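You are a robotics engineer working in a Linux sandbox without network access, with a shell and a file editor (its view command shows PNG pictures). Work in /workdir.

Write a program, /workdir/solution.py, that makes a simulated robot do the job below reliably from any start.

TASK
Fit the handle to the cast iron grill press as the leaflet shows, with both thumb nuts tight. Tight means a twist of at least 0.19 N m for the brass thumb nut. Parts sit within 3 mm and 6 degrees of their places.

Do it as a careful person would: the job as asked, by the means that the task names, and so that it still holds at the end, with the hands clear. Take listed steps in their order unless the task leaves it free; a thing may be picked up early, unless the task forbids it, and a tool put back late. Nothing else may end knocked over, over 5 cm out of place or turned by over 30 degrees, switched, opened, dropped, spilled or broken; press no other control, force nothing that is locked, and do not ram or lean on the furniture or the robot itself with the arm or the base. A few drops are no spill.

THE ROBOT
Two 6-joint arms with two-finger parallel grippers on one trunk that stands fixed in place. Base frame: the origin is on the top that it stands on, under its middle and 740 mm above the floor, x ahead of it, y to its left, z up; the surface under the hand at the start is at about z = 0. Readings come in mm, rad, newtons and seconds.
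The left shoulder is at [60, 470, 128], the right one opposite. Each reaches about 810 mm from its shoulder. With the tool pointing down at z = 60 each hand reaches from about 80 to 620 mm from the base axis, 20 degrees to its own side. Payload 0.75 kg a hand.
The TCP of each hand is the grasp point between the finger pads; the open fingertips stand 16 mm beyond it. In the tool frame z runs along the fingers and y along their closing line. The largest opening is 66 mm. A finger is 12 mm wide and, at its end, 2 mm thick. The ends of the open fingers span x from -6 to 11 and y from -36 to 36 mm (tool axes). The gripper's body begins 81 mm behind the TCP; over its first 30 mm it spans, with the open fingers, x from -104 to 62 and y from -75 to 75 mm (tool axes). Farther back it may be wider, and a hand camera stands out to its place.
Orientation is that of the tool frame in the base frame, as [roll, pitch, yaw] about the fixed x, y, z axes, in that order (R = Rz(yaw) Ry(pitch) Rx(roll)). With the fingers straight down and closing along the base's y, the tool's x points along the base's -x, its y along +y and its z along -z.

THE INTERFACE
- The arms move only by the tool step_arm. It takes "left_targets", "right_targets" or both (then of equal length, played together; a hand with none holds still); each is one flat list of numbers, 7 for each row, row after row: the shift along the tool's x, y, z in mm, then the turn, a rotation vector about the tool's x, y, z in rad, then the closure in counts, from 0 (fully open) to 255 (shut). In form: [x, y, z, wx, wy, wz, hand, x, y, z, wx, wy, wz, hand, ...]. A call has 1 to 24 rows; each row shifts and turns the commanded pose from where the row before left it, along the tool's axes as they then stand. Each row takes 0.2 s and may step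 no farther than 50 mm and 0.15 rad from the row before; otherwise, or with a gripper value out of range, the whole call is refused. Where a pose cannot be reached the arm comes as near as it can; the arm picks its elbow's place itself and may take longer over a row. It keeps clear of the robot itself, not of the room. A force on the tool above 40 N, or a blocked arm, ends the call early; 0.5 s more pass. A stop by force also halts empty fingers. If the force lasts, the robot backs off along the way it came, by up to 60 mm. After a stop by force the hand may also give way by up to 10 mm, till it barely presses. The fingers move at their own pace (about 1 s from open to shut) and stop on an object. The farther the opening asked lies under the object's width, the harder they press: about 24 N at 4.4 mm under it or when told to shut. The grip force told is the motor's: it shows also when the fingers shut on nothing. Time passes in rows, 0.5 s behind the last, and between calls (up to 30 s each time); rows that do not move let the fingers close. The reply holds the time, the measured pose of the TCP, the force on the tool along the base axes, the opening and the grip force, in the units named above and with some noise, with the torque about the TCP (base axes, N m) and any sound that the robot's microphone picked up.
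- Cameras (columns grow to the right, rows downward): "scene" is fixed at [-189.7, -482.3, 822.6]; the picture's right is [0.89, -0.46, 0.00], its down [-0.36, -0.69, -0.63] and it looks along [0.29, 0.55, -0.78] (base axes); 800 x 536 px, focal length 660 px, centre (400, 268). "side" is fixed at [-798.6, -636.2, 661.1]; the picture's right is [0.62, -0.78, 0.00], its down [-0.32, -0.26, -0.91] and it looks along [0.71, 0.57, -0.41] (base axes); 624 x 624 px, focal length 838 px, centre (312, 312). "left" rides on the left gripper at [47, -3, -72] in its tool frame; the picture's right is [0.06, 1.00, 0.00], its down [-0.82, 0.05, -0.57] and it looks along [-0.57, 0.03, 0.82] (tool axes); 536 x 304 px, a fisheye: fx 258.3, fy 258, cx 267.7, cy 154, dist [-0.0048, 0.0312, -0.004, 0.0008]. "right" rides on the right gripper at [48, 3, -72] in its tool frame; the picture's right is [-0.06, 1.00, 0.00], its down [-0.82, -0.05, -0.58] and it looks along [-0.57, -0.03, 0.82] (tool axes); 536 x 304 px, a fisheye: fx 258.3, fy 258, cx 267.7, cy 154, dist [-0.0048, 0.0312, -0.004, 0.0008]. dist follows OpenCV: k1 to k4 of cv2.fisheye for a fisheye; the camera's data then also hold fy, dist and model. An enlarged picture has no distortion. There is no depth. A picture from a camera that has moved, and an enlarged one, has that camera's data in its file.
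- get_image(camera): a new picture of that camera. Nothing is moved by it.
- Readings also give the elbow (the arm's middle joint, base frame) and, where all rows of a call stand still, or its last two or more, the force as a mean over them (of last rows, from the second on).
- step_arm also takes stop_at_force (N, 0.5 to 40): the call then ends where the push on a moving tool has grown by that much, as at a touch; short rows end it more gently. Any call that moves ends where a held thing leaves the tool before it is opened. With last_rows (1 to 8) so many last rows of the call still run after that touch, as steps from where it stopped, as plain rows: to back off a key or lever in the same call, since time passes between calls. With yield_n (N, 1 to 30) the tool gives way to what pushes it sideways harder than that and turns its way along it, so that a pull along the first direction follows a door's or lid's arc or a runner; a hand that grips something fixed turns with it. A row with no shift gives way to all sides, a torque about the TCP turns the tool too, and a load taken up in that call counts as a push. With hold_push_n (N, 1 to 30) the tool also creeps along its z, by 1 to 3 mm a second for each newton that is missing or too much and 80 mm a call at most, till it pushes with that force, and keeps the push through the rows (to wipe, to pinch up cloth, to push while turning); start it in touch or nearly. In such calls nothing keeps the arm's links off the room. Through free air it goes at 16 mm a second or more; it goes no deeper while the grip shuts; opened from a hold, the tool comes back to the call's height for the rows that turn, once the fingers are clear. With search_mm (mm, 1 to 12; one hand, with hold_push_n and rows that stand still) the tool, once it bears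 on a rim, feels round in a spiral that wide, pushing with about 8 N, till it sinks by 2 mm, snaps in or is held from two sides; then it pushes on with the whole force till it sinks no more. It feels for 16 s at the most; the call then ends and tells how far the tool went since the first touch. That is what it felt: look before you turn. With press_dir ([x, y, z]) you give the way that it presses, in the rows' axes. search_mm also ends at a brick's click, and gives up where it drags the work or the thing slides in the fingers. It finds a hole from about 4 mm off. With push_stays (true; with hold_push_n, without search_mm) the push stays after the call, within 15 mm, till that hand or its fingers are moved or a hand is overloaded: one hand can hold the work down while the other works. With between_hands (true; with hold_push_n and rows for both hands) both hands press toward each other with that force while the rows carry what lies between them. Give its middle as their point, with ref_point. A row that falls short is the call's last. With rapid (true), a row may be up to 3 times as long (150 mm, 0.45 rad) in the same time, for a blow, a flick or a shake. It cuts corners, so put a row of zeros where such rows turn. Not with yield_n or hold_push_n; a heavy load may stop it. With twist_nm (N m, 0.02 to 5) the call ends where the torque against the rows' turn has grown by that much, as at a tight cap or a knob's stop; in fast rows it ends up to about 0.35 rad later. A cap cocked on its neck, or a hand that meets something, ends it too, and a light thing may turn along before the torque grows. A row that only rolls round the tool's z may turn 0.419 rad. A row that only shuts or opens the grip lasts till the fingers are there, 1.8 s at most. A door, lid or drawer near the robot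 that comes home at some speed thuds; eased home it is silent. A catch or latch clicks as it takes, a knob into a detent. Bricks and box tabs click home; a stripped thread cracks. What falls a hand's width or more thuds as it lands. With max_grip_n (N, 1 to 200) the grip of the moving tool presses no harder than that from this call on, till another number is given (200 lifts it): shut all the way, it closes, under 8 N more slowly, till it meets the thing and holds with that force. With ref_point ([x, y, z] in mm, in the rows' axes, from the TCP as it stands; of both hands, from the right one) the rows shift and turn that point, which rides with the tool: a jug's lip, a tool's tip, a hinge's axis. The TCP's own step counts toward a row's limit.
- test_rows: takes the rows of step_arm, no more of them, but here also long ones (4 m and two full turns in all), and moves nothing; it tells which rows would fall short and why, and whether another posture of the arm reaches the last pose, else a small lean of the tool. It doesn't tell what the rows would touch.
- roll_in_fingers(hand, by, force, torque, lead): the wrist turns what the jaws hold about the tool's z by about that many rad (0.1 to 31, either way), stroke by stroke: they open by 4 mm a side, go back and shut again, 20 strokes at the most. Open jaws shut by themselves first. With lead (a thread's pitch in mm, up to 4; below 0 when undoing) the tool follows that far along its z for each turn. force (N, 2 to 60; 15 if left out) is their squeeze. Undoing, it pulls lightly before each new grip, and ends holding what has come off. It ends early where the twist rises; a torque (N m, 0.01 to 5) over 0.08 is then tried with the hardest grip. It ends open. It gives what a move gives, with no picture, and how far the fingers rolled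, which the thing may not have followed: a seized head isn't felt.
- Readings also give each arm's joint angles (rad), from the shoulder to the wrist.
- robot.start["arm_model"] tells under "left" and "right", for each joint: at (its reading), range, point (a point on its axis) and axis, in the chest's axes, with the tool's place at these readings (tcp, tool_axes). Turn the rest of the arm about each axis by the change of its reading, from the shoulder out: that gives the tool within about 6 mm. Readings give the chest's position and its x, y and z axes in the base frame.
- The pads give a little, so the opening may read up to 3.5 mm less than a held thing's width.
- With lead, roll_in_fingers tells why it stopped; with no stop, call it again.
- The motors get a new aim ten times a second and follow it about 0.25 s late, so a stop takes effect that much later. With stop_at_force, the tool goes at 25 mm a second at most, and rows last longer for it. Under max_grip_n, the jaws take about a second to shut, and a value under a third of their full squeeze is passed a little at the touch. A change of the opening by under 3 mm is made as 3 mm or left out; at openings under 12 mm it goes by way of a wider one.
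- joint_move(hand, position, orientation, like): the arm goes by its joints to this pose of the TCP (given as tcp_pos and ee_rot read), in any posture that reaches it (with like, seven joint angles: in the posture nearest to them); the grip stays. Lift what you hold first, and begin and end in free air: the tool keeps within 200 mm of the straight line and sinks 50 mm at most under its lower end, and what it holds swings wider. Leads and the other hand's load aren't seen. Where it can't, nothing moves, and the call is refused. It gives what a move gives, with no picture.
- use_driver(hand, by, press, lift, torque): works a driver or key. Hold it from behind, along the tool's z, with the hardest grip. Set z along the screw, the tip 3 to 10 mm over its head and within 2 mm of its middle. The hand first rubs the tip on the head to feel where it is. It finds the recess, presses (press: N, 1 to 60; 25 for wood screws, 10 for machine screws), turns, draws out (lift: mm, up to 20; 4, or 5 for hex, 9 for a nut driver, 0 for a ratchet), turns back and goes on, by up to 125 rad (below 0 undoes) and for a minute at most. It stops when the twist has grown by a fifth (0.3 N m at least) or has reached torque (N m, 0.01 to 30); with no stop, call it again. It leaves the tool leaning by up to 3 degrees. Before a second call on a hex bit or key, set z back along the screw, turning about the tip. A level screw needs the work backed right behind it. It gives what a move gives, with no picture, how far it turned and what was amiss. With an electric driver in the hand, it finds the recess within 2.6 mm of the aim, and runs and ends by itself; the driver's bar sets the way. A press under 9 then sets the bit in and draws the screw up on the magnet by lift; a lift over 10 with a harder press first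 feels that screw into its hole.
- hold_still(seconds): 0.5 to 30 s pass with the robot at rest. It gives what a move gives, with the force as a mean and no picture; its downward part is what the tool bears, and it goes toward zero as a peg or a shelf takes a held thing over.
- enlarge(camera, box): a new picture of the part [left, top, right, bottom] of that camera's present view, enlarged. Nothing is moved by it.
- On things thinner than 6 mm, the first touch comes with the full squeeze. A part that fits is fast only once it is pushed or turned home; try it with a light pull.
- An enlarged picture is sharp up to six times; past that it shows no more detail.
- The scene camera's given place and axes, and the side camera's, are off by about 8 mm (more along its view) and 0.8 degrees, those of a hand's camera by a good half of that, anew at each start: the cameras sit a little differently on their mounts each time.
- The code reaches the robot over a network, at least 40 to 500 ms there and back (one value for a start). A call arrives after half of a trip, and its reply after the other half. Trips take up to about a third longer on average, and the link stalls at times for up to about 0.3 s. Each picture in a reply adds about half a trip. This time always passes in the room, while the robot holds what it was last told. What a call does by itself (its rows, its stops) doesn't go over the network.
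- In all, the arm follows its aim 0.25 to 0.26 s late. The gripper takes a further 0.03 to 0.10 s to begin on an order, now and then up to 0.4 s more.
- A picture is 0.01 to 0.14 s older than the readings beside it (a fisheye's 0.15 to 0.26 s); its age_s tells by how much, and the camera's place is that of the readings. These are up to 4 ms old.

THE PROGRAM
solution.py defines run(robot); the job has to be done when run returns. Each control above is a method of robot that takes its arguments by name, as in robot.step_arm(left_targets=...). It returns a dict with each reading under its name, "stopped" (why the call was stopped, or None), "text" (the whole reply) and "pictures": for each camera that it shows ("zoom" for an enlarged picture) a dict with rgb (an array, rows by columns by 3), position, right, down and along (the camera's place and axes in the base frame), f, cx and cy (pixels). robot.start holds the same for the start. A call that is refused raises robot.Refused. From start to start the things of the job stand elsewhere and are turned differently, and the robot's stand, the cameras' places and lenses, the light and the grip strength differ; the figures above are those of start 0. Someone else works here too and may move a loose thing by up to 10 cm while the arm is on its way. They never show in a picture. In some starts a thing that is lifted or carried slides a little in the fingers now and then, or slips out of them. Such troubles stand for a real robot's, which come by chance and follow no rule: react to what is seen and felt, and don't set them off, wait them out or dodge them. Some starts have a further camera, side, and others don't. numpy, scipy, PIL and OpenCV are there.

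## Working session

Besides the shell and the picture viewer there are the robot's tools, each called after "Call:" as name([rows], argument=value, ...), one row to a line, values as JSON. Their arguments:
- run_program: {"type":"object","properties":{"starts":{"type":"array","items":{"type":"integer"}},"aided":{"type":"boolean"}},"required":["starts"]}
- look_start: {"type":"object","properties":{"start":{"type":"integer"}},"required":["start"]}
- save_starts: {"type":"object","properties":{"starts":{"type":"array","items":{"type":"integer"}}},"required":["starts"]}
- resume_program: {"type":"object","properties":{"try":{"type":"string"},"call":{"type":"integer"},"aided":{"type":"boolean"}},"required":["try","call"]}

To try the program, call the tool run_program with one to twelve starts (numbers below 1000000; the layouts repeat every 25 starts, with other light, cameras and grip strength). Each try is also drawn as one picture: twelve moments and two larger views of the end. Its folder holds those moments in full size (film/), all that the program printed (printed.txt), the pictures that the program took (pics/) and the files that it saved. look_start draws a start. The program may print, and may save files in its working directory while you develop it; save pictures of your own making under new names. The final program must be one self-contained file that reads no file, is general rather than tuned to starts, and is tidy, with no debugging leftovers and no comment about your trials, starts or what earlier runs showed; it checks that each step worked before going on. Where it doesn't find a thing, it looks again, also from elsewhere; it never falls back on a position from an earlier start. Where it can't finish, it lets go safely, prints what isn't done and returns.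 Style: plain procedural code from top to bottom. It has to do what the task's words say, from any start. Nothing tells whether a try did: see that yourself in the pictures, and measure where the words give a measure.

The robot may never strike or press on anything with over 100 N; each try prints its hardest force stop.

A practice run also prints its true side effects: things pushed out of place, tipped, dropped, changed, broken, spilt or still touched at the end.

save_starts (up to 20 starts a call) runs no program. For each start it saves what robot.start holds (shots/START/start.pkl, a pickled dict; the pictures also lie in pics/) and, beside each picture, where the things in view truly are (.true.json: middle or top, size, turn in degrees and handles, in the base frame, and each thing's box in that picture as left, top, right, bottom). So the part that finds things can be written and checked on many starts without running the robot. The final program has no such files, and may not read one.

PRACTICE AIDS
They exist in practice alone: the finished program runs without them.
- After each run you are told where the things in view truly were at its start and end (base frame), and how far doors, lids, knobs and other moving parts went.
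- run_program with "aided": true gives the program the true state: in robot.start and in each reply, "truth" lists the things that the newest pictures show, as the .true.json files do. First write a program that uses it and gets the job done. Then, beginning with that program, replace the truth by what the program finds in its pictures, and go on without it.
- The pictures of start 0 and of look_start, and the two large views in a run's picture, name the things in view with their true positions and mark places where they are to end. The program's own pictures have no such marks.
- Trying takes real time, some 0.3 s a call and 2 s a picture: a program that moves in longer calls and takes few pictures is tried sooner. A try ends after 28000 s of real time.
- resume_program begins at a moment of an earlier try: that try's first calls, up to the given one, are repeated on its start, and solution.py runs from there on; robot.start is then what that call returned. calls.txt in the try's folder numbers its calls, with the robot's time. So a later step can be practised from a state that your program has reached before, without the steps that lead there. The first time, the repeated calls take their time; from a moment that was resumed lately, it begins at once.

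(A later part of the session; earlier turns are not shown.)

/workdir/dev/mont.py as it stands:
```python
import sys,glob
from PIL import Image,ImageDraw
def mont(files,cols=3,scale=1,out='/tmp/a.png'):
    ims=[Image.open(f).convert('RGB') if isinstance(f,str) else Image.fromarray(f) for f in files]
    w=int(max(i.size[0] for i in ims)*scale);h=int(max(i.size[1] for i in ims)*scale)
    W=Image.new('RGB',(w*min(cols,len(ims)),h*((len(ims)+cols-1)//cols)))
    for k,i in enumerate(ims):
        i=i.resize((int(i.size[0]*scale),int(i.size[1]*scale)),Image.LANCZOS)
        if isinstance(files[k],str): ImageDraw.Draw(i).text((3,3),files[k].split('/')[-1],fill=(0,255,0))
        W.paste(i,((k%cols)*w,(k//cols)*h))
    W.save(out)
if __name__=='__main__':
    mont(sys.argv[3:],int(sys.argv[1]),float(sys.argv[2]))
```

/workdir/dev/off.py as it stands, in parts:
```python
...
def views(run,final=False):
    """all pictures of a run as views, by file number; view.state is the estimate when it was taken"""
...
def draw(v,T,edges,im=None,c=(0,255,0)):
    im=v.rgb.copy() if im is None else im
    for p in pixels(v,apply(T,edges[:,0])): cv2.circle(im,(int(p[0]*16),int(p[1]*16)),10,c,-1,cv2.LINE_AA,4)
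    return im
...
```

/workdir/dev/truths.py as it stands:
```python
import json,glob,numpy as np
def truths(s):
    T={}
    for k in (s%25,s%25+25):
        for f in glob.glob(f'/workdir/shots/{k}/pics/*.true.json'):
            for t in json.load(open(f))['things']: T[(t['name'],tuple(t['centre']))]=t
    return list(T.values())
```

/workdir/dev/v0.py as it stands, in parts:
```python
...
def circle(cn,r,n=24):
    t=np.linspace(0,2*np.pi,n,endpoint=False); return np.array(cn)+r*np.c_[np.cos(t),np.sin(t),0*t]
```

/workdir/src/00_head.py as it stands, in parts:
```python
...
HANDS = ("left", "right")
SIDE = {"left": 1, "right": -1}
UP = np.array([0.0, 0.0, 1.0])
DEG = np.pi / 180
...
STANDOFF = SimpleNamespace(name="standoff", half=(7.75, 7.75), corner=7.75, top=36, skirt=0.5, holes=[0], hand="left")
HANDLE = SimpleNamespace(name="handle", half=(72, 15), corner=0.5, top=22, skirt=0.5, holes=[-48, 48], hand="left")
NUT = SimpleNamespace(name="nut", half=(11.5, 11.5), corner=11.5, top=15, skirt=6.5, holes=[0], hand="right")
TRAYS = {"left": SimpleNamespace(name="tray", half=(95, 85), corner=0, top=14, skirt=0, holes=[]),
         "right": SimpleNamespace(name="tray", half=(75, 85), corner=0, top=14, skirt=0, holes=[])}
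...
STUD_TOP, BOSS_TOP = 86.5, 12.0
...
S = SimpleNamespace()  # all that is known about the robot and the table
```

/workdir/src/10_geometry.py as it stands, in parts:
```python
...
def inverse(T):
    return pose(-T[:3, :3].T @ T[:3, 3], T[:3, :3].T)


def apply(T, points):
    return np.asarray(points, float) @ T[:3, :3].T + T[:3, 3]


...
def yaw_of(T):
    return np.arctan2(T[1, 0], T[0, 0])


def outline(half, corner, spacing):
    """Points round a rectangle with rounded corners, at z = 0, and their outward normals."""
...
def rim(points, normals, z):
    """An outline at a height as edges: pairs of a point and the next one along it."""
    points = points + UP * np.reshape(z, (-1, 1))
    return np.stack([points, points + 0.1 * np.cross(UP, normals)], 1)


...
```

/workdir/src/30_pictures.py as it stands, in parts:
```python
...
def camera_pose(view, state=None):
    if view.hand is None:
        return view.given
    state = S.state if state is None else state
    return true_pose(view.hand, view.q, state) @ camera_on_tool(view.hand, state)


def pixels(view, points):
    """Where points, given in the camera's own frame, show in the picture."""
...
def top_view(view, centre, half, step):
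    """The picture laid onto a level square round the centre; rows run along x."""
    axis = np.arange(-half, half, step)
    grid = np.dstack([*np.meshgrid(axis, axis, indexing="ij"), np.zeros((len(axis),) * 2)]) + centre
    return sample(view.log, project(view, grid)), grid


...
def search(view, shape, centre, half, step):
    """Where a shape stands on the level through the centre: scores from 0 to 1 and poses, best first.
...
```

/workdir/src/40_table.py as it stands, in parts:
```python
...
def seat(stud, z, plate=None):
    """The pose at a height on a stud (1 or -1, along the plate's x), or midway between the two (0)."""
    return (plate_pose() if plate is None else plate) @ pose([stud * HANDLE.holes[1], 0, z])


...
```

View /tmp/a.png

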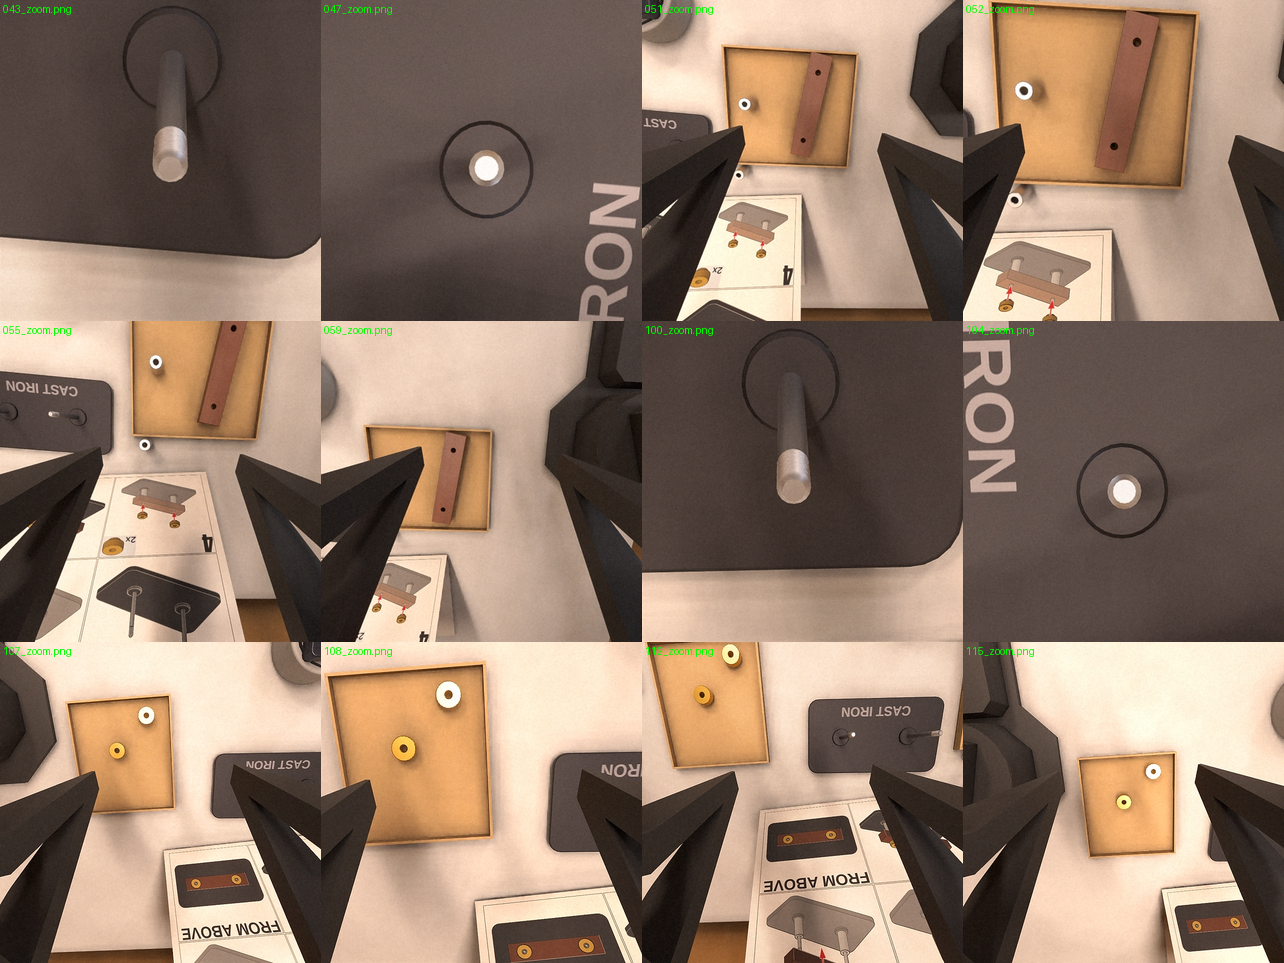

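```bash
cd /workdir/dev; cat > c2.py <<'E'
from off import *
import time
for run in sorted(glob.glob('/workdir/runs/013_*')):
    run=os.path.basename(run); s=int(run.split('start')[1]); V=views(run,True); T=truths(s)
    shift=S.state[38:40]-[t for t in T if 'plate' in t['name']][0]['centre'][:2]
    print(run,'shift',shift)
    for h in HANDS:
        Z=[k for k,v in V.items() if v.hand==h and v.dist is None]
        if len(Z)<6: continue
        for k in (Z[2],Z[4],Z[5]):
            v=V[k]; t0=time.time(); out=''
            for shape in ([STANDOFF,HANDLE,TRAYS[h]] if h=='left' else [NUT,TRAYS[h]]):
                tr=[np.array(t['centre'][:2]) for t in T if (shape.name in t['name'] and (shape.name=='tray')==('tray' in t['name']))]
                F=search(v,shape,np.array([110,SIDE[h]*200,0 if shape.name=='tray' else 3.]),230,1.0 if shape.half[0]<20 else 1.5 if shape.name=='handle' else 2)
                out+=' | %s:'%shape.name[:3]+' '.join('%.2f%s'%(sc,'*' if min(np.linalg.norm(P[:2,3]-shift-c) for c in tr)<9 else '') for sc,P in F[:4 if shape.half[0]<20 else 2])
            print('  ',h[0],k,out,'%.1fs'%(time.time()-t0))
E
timeout 550 python3 c2.py
```

```text
013_start101 shift [-1.51  1.81]
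   l 51  | sta:0.97* 0.71 0.40 0.40 | han:0.78* 0.36 | tra:0.80* 0.43 4.5s
   l 55  | sta:0.96* 0.96* 0.72 0.57 | han:0.72* 0.42 | tra:0.60* 0.40 4.6s
   l 59  | sta:0.42 0.41 0.36 0.35 | han:0.87* 0.35 | tra:0.69* 0.42 4.6s
   r 107  | nut:0.98* 0.93* 0.27 0.25 | tra:0.76* 0.43 0.7s
   r 112  | nut:0.93* 0.89* 0.70 0.44 | tra:0.62* 0.45 0.7s
   r 115  | nut:0.98* 0.97* 0.20 0.19 | tra:0.92* 0.35 0.7s
013_start104 shift [-1.2  -0.82]
   l 48  | sta:0.95* 0.74 0.58 0.50 | han:0.87* 0.38 | tra:0.79 0.50 4.3s
   l 53  | sta:0.91* 0.70 0.56 0.51 | han:0.90* 0.42 | tra:0.46* 0.43* 4.4s
   l 57  | sta:0.96* 0.87* 0.46 0.34 | han:0.56* 0.40 | tra:0.74* 0.50 4.6s
   r 101  | nut:0.98* 0.97* 0.56 0.38 | tra:0.90* 0.41 0.7s
   r 105  | nut:0.97* 0.92* 0.58 0.51 | tra:0.51* 0.50 0.8s
   r 108  | nut:0.97* 0.75* 0.41 0.34 | tra:0.73* 0.36 0.7s
013_start107 shift [ 2.69 -2.51]
   l 50  | sta:0.94* 0.71* 0.47 0.44 | han:0.72* 0.36 | tra:0.75* 0.39 4.9s
   l 55  | sta:0.77* 0.68 0.44 0.40 | han:0.86* 0.36 | tra:0.81* 0.48 4.5s
   l 59  | sta:0.95* 0.94* 0.48 0.46 | han:0.55* 0.49 | tra:0.57* 0.36 4.3s
   r 103  | nut:0.97* 0.91* 0.25 0.23 | tra:0.76* 0.39 0.7s
   r 107  | nut:0.94* 0.77* 0.59 0.43 | tra:0.56* 0.56 0.7s
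   r 110  | nut:0.92* 0.89* 0.26 0.25 | tra:0.90* 0.44 0.7s
013_start108 shift [ 6.56 -1.34]
   l 49  | sta:0.97* 0.74* 0.70 0.42 | han:0.71* 0.41 | tra:0.78* 0.42 4.2s
   l 54  | sta:0.98* 0.69* 0.66 0.44 | han:0.87* 0.44 | tra:0.59 0.54 4.3s
   l 58  | sta:0.77* 0.75* 0.46 0.41 | han:0.54* 0.44 | tra:0.59* 0.35 4.4s
   r 103  | nut:0.93* 0.90* 0.52 0.51 | tra:0.75* 0.48 0.7s
   r 107  | nut:0.90* 0.86* 0.58 0.41 | tra:0.56 0.55 0.7s
   r 110  | nut:0.92* 0.86* 0.49 0.44 | tra:0.89* 0.45 0.8s
013_start110 shift [ 1.91 -1.16]
   l 50  | sta:0.92* 0.76* 0.73 0.46 | han:0.85* 0.39 | tra:0.76* 0.33 4.7s
   l 54  | sta:0.69 0.63* 0.43 0.42 | han:0.86* 0.37 | tra:0.59* 0.57 4.4s
   l 58  | sta:0.96* 0.72* 0.45 0.45 | han:0.74* 0.45 | tra:0.59* 0.30 4.4s
   r 104  | nut:0.94* 0.87* 0.29 0.23 | tra:0.74* 0.37 0.8s
   r 109  | nut:0.89* 0.73* 0.60 0.41 | tra:0.57 0.51 0.7s
   r 112  | nut:0.95* 0.88* 0.29 0.24 | tra:0.91* 0.40 0.7s
013_start111 shift [4.45 0.29]
   l 49  | sta:0.93* 0.88* 0.48 0.42 | han:0.78* 0.45 | tra:0.73* 0.39 4.4s
   l 54  | sta:0.96* 0.77* 0.64 0.56 | han:0.88* 0.42 | tra:0.54* 0.42 4.3s
   l 58  | sta:0.95* 0.44 0.29 0.27 | han:0.60* 0.35 | tra:0.57* 0.34 4.5s
   r 102  | nut:0.89* 0.84* 0.41 0.38 | tra:0.75* 0.41 0.7s
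   r 106  | nut:0.87* 0.85* 0.44 0.42 | tra:0.71 0.40 0.7s
   r 109  | nut:0.89* 0.82* 0.29 0.19 | tra:0.88* 0.36 0.7s
013_start112 shift [ 3.58 -0.48]
   l 51  | sta:0.74* 0.42 0.39 0.35 | han:0.77* 0.32 | tra:0.77* 0.37 4.6s
   l 55  | sta:0.97* 0.71* 0.65 0.44 | han:0.81* 0.47 | tra:0.82* 0.48 4.5s
   l 59  | sta:0.80* 0.42 0.39 0.27 | han:0.62* 0.31 | tra:0.55* 0.32 4.6s
   r 104  | nut:0.94* 0.93* 0.30 0.21 | tra:0.73* 0.33 0.7s
   r 108  | nut:0.93* 0.92* 0.48 0.37 | tra:0.73* 0.42 0.7s
   r 111  | nut:0.97* 0.91* 0.30 0.28 | tra:0.92* 0.33 0.8s
013_start114 shift [1.23 1.89]
   r 89  | nut:0.98* 0.90* 0.38 0.23 | tra:0.78* 0.38 0.7s
   r 93  | nut:0.94* 0.88* 0.64 0.44 | tra:0.63 0.56* 0.7s
   r 96  | nut:0.97* 0.91* 0.22 0.15 | tra:0.92* 0.30 0.7s
013_start119 shift [3.44 2.13]
   l 49  | sta:0.97* 0.72* 0.55 0.45 | han:0.76* 0.43 | tra:0.89 0.46 4.6s
   l 54  | sta:0.96* 0.65 0.50 0.45 | han:0.83* 0.40 | tra:0.61 0.45 4.6s
   l 58  | sta:0.97* 0.97* 0.43 0.40 | han:0.90* 0.45 | tra:0.66 0.38 4.4s
   r 101  | nut:0.82* 0.61* 0.38 0.32 | tra:0.76* 0.36 0.7s
   r 106  | nut:0.79* 0.58 0.49 0.41* | tra:0.71 0.56* 0.8s
   r 109  | nut:0.84* 0.79* 0.32 0.23 | tra:0.91* 0.37 0.8s
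013_start121 shift [5.88 0.93]
   l 48  | sta:0.98* 0.97* 0.54 0.42 | han:0.81* 0.34 | tra:0.92* 0.54 5.0s
   l 53  | sta:0.68 0.56 0.45 0.41 | han:0.88* 0.36 | tra:0.54* 0.38 5.0s
   l 57  | sta:0.96* 0.65 0.46 0.28 | han:0.67* 0.36 | tra:0.74* 0.50 4.3s
   r 100  | nut:0.97* 0.95* 0.58 0.58 | tra:0.90* 0.39 0.7s
   r 104  | nut:0.89* 0.56 0.38 0.36 | tra:0.53* 0.43 0.8s
   r 107  | nut:0.98* 0.97* 0.50 0.22 | tra:0.76* 0.40 0.7s
013_start122 shift [2.62 0.18]
   l 51  | sta:0.90* 0.82* 0.63 0.44 | han:0.52* 0.41 | tra:0.76* 0.47 4.9s
   l 56  | sta:0.68 0.63* 0.43 0.42 | han:0.89* 0.40 | tra:0.58* 0.44 4.6s
   l 60  | sta:0.97* 0.70* 0.48 0.44 | han:0.46* 0.42 | tra:0.65* 0.36 5.1s
   r 103  | nut:0.97* 0.87* 0.39 0.27 | tra:0.89* 0.38 0.9s
   r 108  | nut:0.88* 0.61 0.60 0.43 | tra:0.57* 0.39 0.9s
   r 111  | nut:0.90* 0.77* 0.25 0.18 | tra:0.76* 0.28 0.9s
013_start124 shift [ 5.84 -0.45]
   l 49  | sta:0.97* 0.89* 0.44 0.43 | han:0.80* 0.38 | tra:0.78* 0.42 5.4s
   l 54  | sta:0.66 0.41 0.40 0.32 | han:0.85* 0.28 | tra:0.56* 0.52 4.4s
   l 58  | sta:0.97* 0.63* 0.44 0.41 | han:0.69* 0.40 | tra:0.70* 0.43 4.3s
   r 103  | nut:0.97* 0.93* 0.24 0.22 | tra:0.73* 0.38 0.9s
   r 107  | nut:0.93* 0.91* 0.55 0.39 | tra:0.68 0.42 1.1s
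   r 110  | nut:0.97* 0.96* 0.27 0.24 | tra:0.89* 0.33 1.1s
```

```bash
cd /workdir/dev; cat > c3.py <<'E'
from off import *
ims=[]
for run,k in (('013_start104',48),('013_start119',49),('013_start111',106),('013_start119',106),('013_start108',54),('013_start122',60)):
    s=int(run.split('start')[1]); V=views(run,True); T=truths(s); v=V[k]; h=v.hand
    F=search(v,TRAYS[h],np.array([110,SIDE[h]*200,0.]),230,2)
    print(run,F[0][1][:2,3],yaw_of(F[0][1])/DEG,[(t['centre'],t['yaw'],t.get('size')) for t in T if 'tray' in t['name']])
    p,n=outline(TRAYS[h].half,0,6)
    ims.append(draw(v,inverse(camera_pose(v))@F[0][1],rim(p,n,14)))
mont(ims,3,0.8)
E
timeout 550 python3 c3.py
```

```text
013_start104 [ 78. 224.] 89.09091115613863 [([85.0, -215.0, 7.0], -90.0, [150.0, 170.0, 14.0]), ([68.0, 227.0, 7.0], -90.0, [190.0, 170.0, 14.0])]
013_start119 [126. 200.] 89.09091115613863 [([135.0, -265.0, 7.0], -90.0, [150.0, 170.0, 14.0])]
013_start111 [ 152. -258.] 86.96629202234696 [([135.0, -265.0, 7.0], -90.0, [150.0, 170.0, 14.0]), ([125.0, 183.0, 7.0], -82.0, [190.0, 170.0, 14.0])]
013_start119 [ 152. -258.] 88.9887656771011 [([135.0, -265.0, 7.0], -90.0, [150.0, 170.0, 14.0])]
013_start108 [162. 182.] 94.54545241598663 [([122.0, -261.0, 7.0], -80.0, [150.0, 170.0, 14.0]), ([131.0, 187.0, 7.0], -87.0, [190.0, 170.0, 14.0])]
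013_start122 [124. 178.] 81.81818036942242 [([126.0, 179.0, 7.0], -98.0, [190.0, 170.0, 14.0]), ([122.0, -250.0, 7.0], -91.0, [150.0, 170.0, 14.0])]
```

View /tmp/a.png

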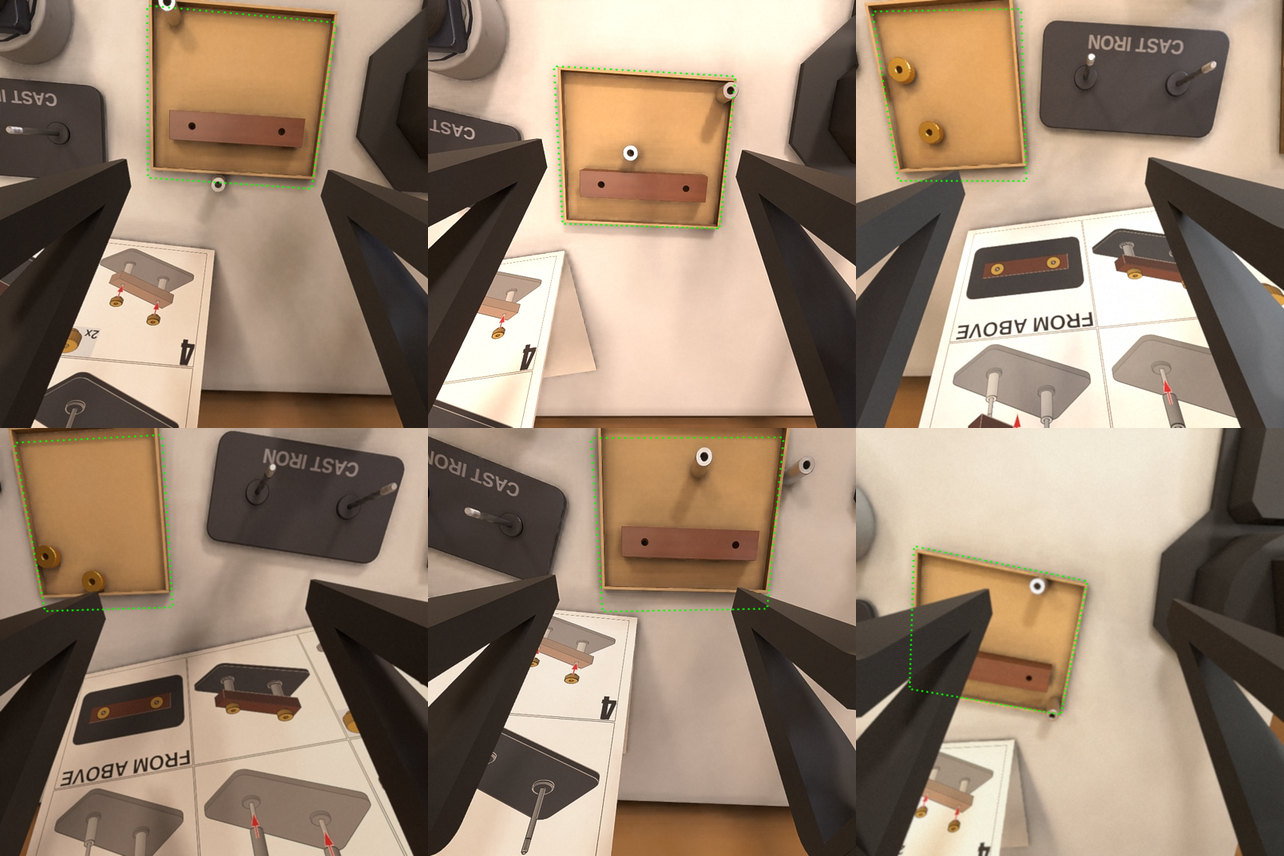

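```bash
cd /workdir/dev; cat > c3.py <<'E'
from off import *
V=views('013_start108',True); v=V[54]
im,grid=top_view(v,np.array([110,200,14.]),230,2)
print(np.isnan(im).mean(), np.isinf(im).mean(), np.nanmin(im))
print(v.log[:14,268].mean(1))
dx, dy = (np.nan_to_num(ndimage.gaussian_filter(im, (1, 1, 0), order, truncate=2.5)) for order in ((1, 0, 0), (0, 1, 0)))
power = (dx ** 2 + dy ** 2).sum(2) + 3 * 0.015 ** 2
st=(dx ** 2 - dy ** 2).sum(2) / power
mont([np.nan_to_num(np.exp(im)-15).clip(0,255).astype(np.uint8),(128+127*st).astype(np.uint8)[...,None].repeat(3,2)],2,2.5)
E
timeout 550 python3 c3.py
```

```text
0.5953119092627599 0.0 2.8972511
[4.8  4.81 4.82 4.83 4.84 4.85 4.87 4.91 4.95 4.98 5.   5.02 5.03 5.03]
```

View /tmp/a.png

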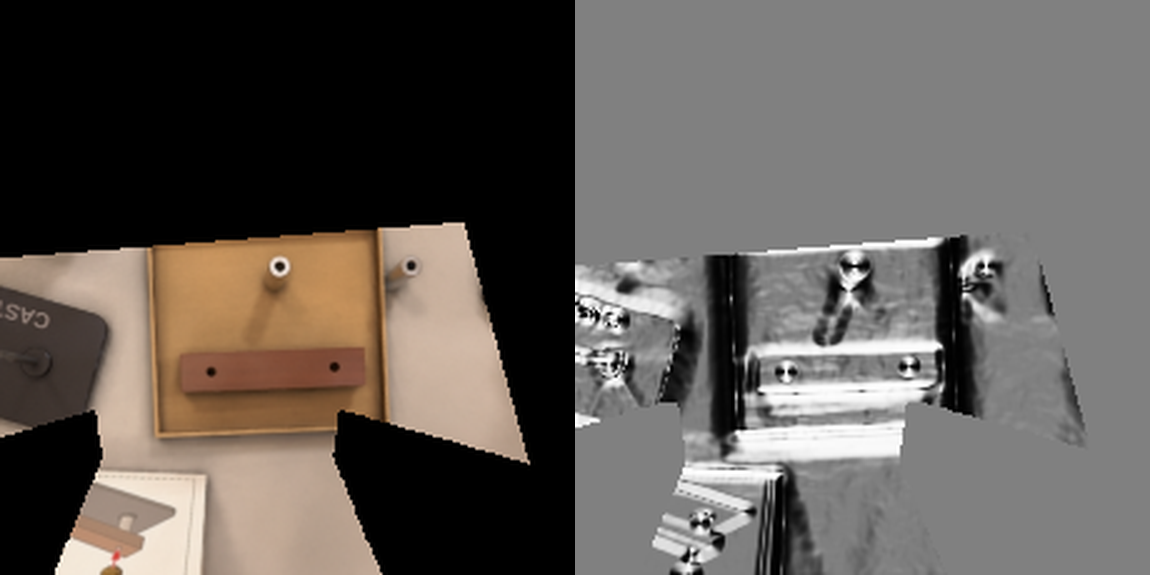

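```bash
cd /workdir/dev; cat > c4.py <<'E'
from off import *
ims=[]
for run in sorted(glob.glob('/workdir/runs/013_*'))[:6]:
    run=os.path.basename(run); V=views(run,True)
    for h in HANDS:
        Z=[k for k,v in V.items() if v.hand==h and v.dist is None]
        if len(Z)<6: continue
        for k,stud in zip(Z[:2],(1,-1)):
            v=V[k]; S.state=v.state; T=inverse(camera_pose(v))@seat(stud,0)
            c=pixels(v,apply(T,[0,0,STUD_TOP-4])).astype(int)
            big=cv2.resize(v.rgb,None,fx=2,fy=2,interpolation=cv2.INTER_CUBIC)
            for r,z in ((2.0,STUD_TOP),(3,STUD_TOP-1)):
                p,n=outline((r,r),r,0.8)
                for q in pixels(v,apply(T,p+UP*z)): cv2.circle(big,(int((q[0]*2+.5)*16),int((q[1]*2+.5)*16)),12,(0,255,0),-1,cv2.LINE_AA,4)
            ims.append(big[max(0,2*c[1]-110):2*c[1]+110,max(0,2*c[0]-110):2*c[0]+110].copy())
mont(ims,6,1)
E
timeout 550 python3 c4.py
```

```text
(no output)
```

View /tmp/a.png

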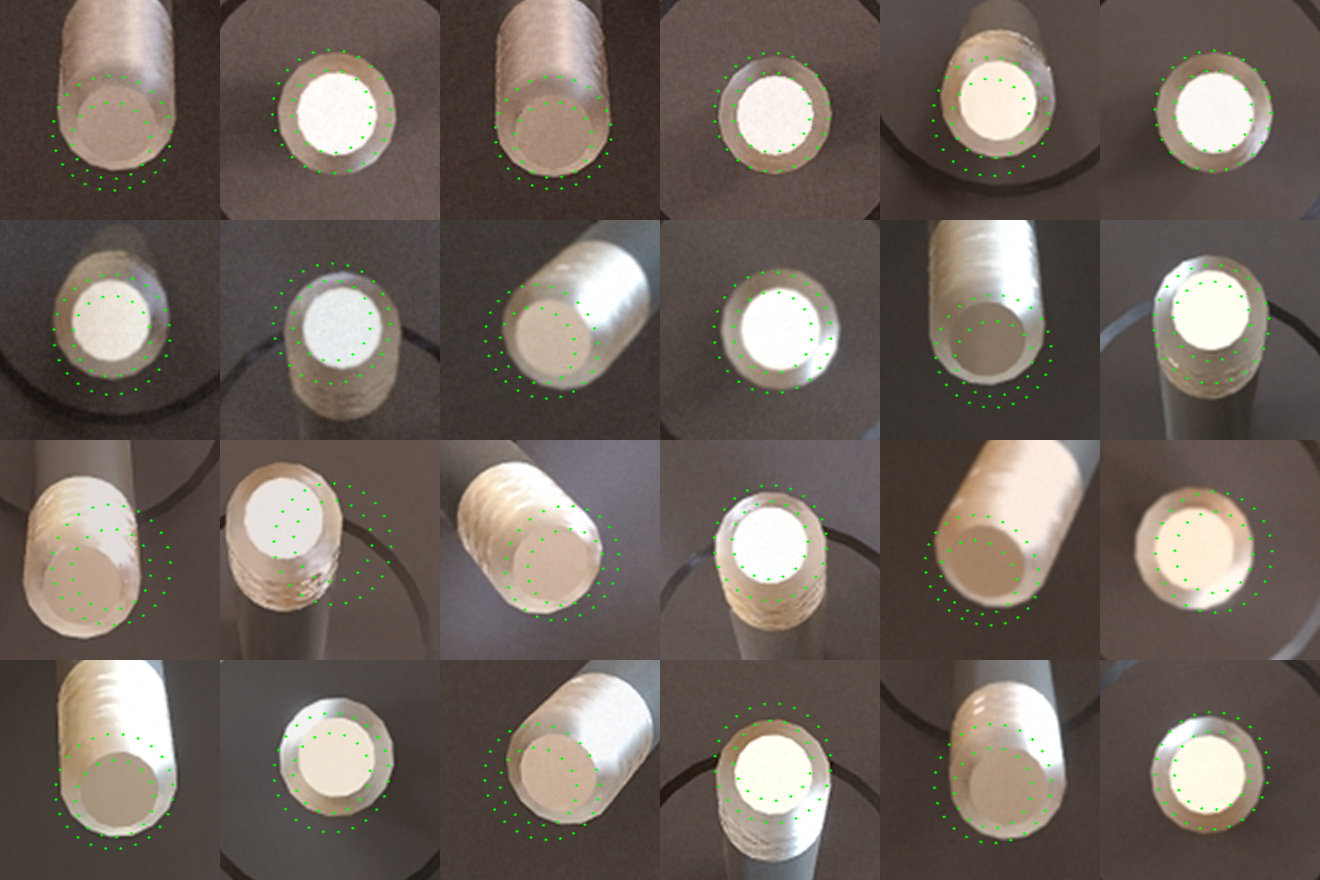

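```bash
cd /workdir/dev; ls ../runs/011_start17/pics/*zoom.png ../runs/011_start16/pics/*zoom.png | sed 's/.*runs.//' | tr '\n' ' '; python3 mont.py 4 0.62 ../runs/011_start17/pics/{051,072,094,102,108,128,136,178,226,245}_zoom.png ../runs/011_start16/pics/{243,281}_zoom.png
```

```text
011_start16/pics/028_zoom.png 011_start16/pics/032_zoom.png 011_start16/pics/035_zoom.png 011_start16/pics/039_zoom.png 011_start16/pics/044_zoom.png 011_start16/pics/065_zoom.png 011_start16/pics/088_zoom.png 011_start16/pics/097_zoom.png 011_start16/pics/116_zoom.png 011_start16/pics/129_zoom.png 011_start16/pics/137_zoom.png 011_start16/pics/143_zoom.png 011_start16/pics/155_zoom.png 011_start16/pics/163_zoom.png 011_start16/pics/182_zoom.png 011_start16/pics/202_zoom.png 011_start16/pics/229_zoom.png 011_start16/pics/233_zoom.png 011_start16/pics/236_zoom.png 011_start16/pics/239_zoom.png 011_start16/pics/243_zoom.png 011_start16/pics/261_zoom.png 011_start16/pics/281_zoom.png 011_start17/pics/035_zoom.png 011_start17/pics/039_zoom.png 011_start17/pics/042_zoom.png 011_start17/pics/046_zoom.png 011_start17/pics/051_zoom.png 011_start17/pics/072_zoom.png 011_start17/pics/094_zoom.png 011_start17/pics/102_zoom.png 011_start17/pics/108_zoom.png 011_start17/pics/128_zoom.png 011_start17/pics/136_zoom.png 011_start17/pics/143_zoom.png 011_start17/pics/151_zoom.png 011_start17/pics/158_zoom.png 011_start17/pics/171_zoom.png 011_start17/pics/178_zoom.png 011_start17/pics/213_zoom.png 011_start17/pics/216_zoom.png 011_start17/pics/219_zoom.png 011_start17/pics/222_zoom.png 011_start17/pics/226_zoom.png 011_start17/pics/245_zoom.png 011_start17/pics/256_zoom.png 
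```

View /tmp/a.png

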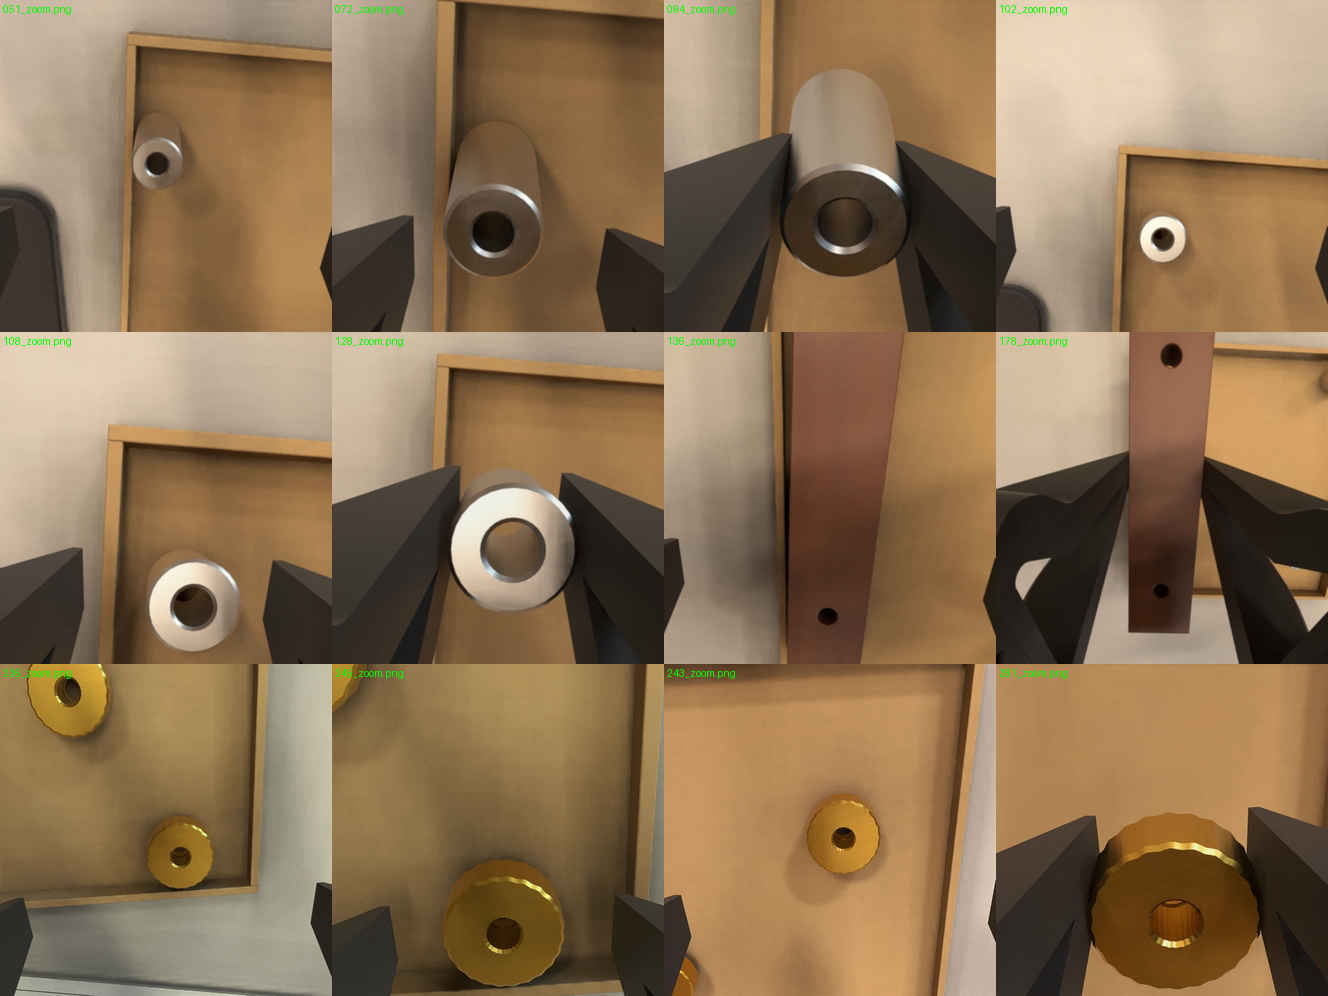

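```bash
cd /workdir/dev; python3 - <<'E'
from mont import mont
mont([f'/workdir/shots/{k}/pics/000_scene.png' for k in range(20,40)],5,0.36)
E
```

```text
(no output)
```

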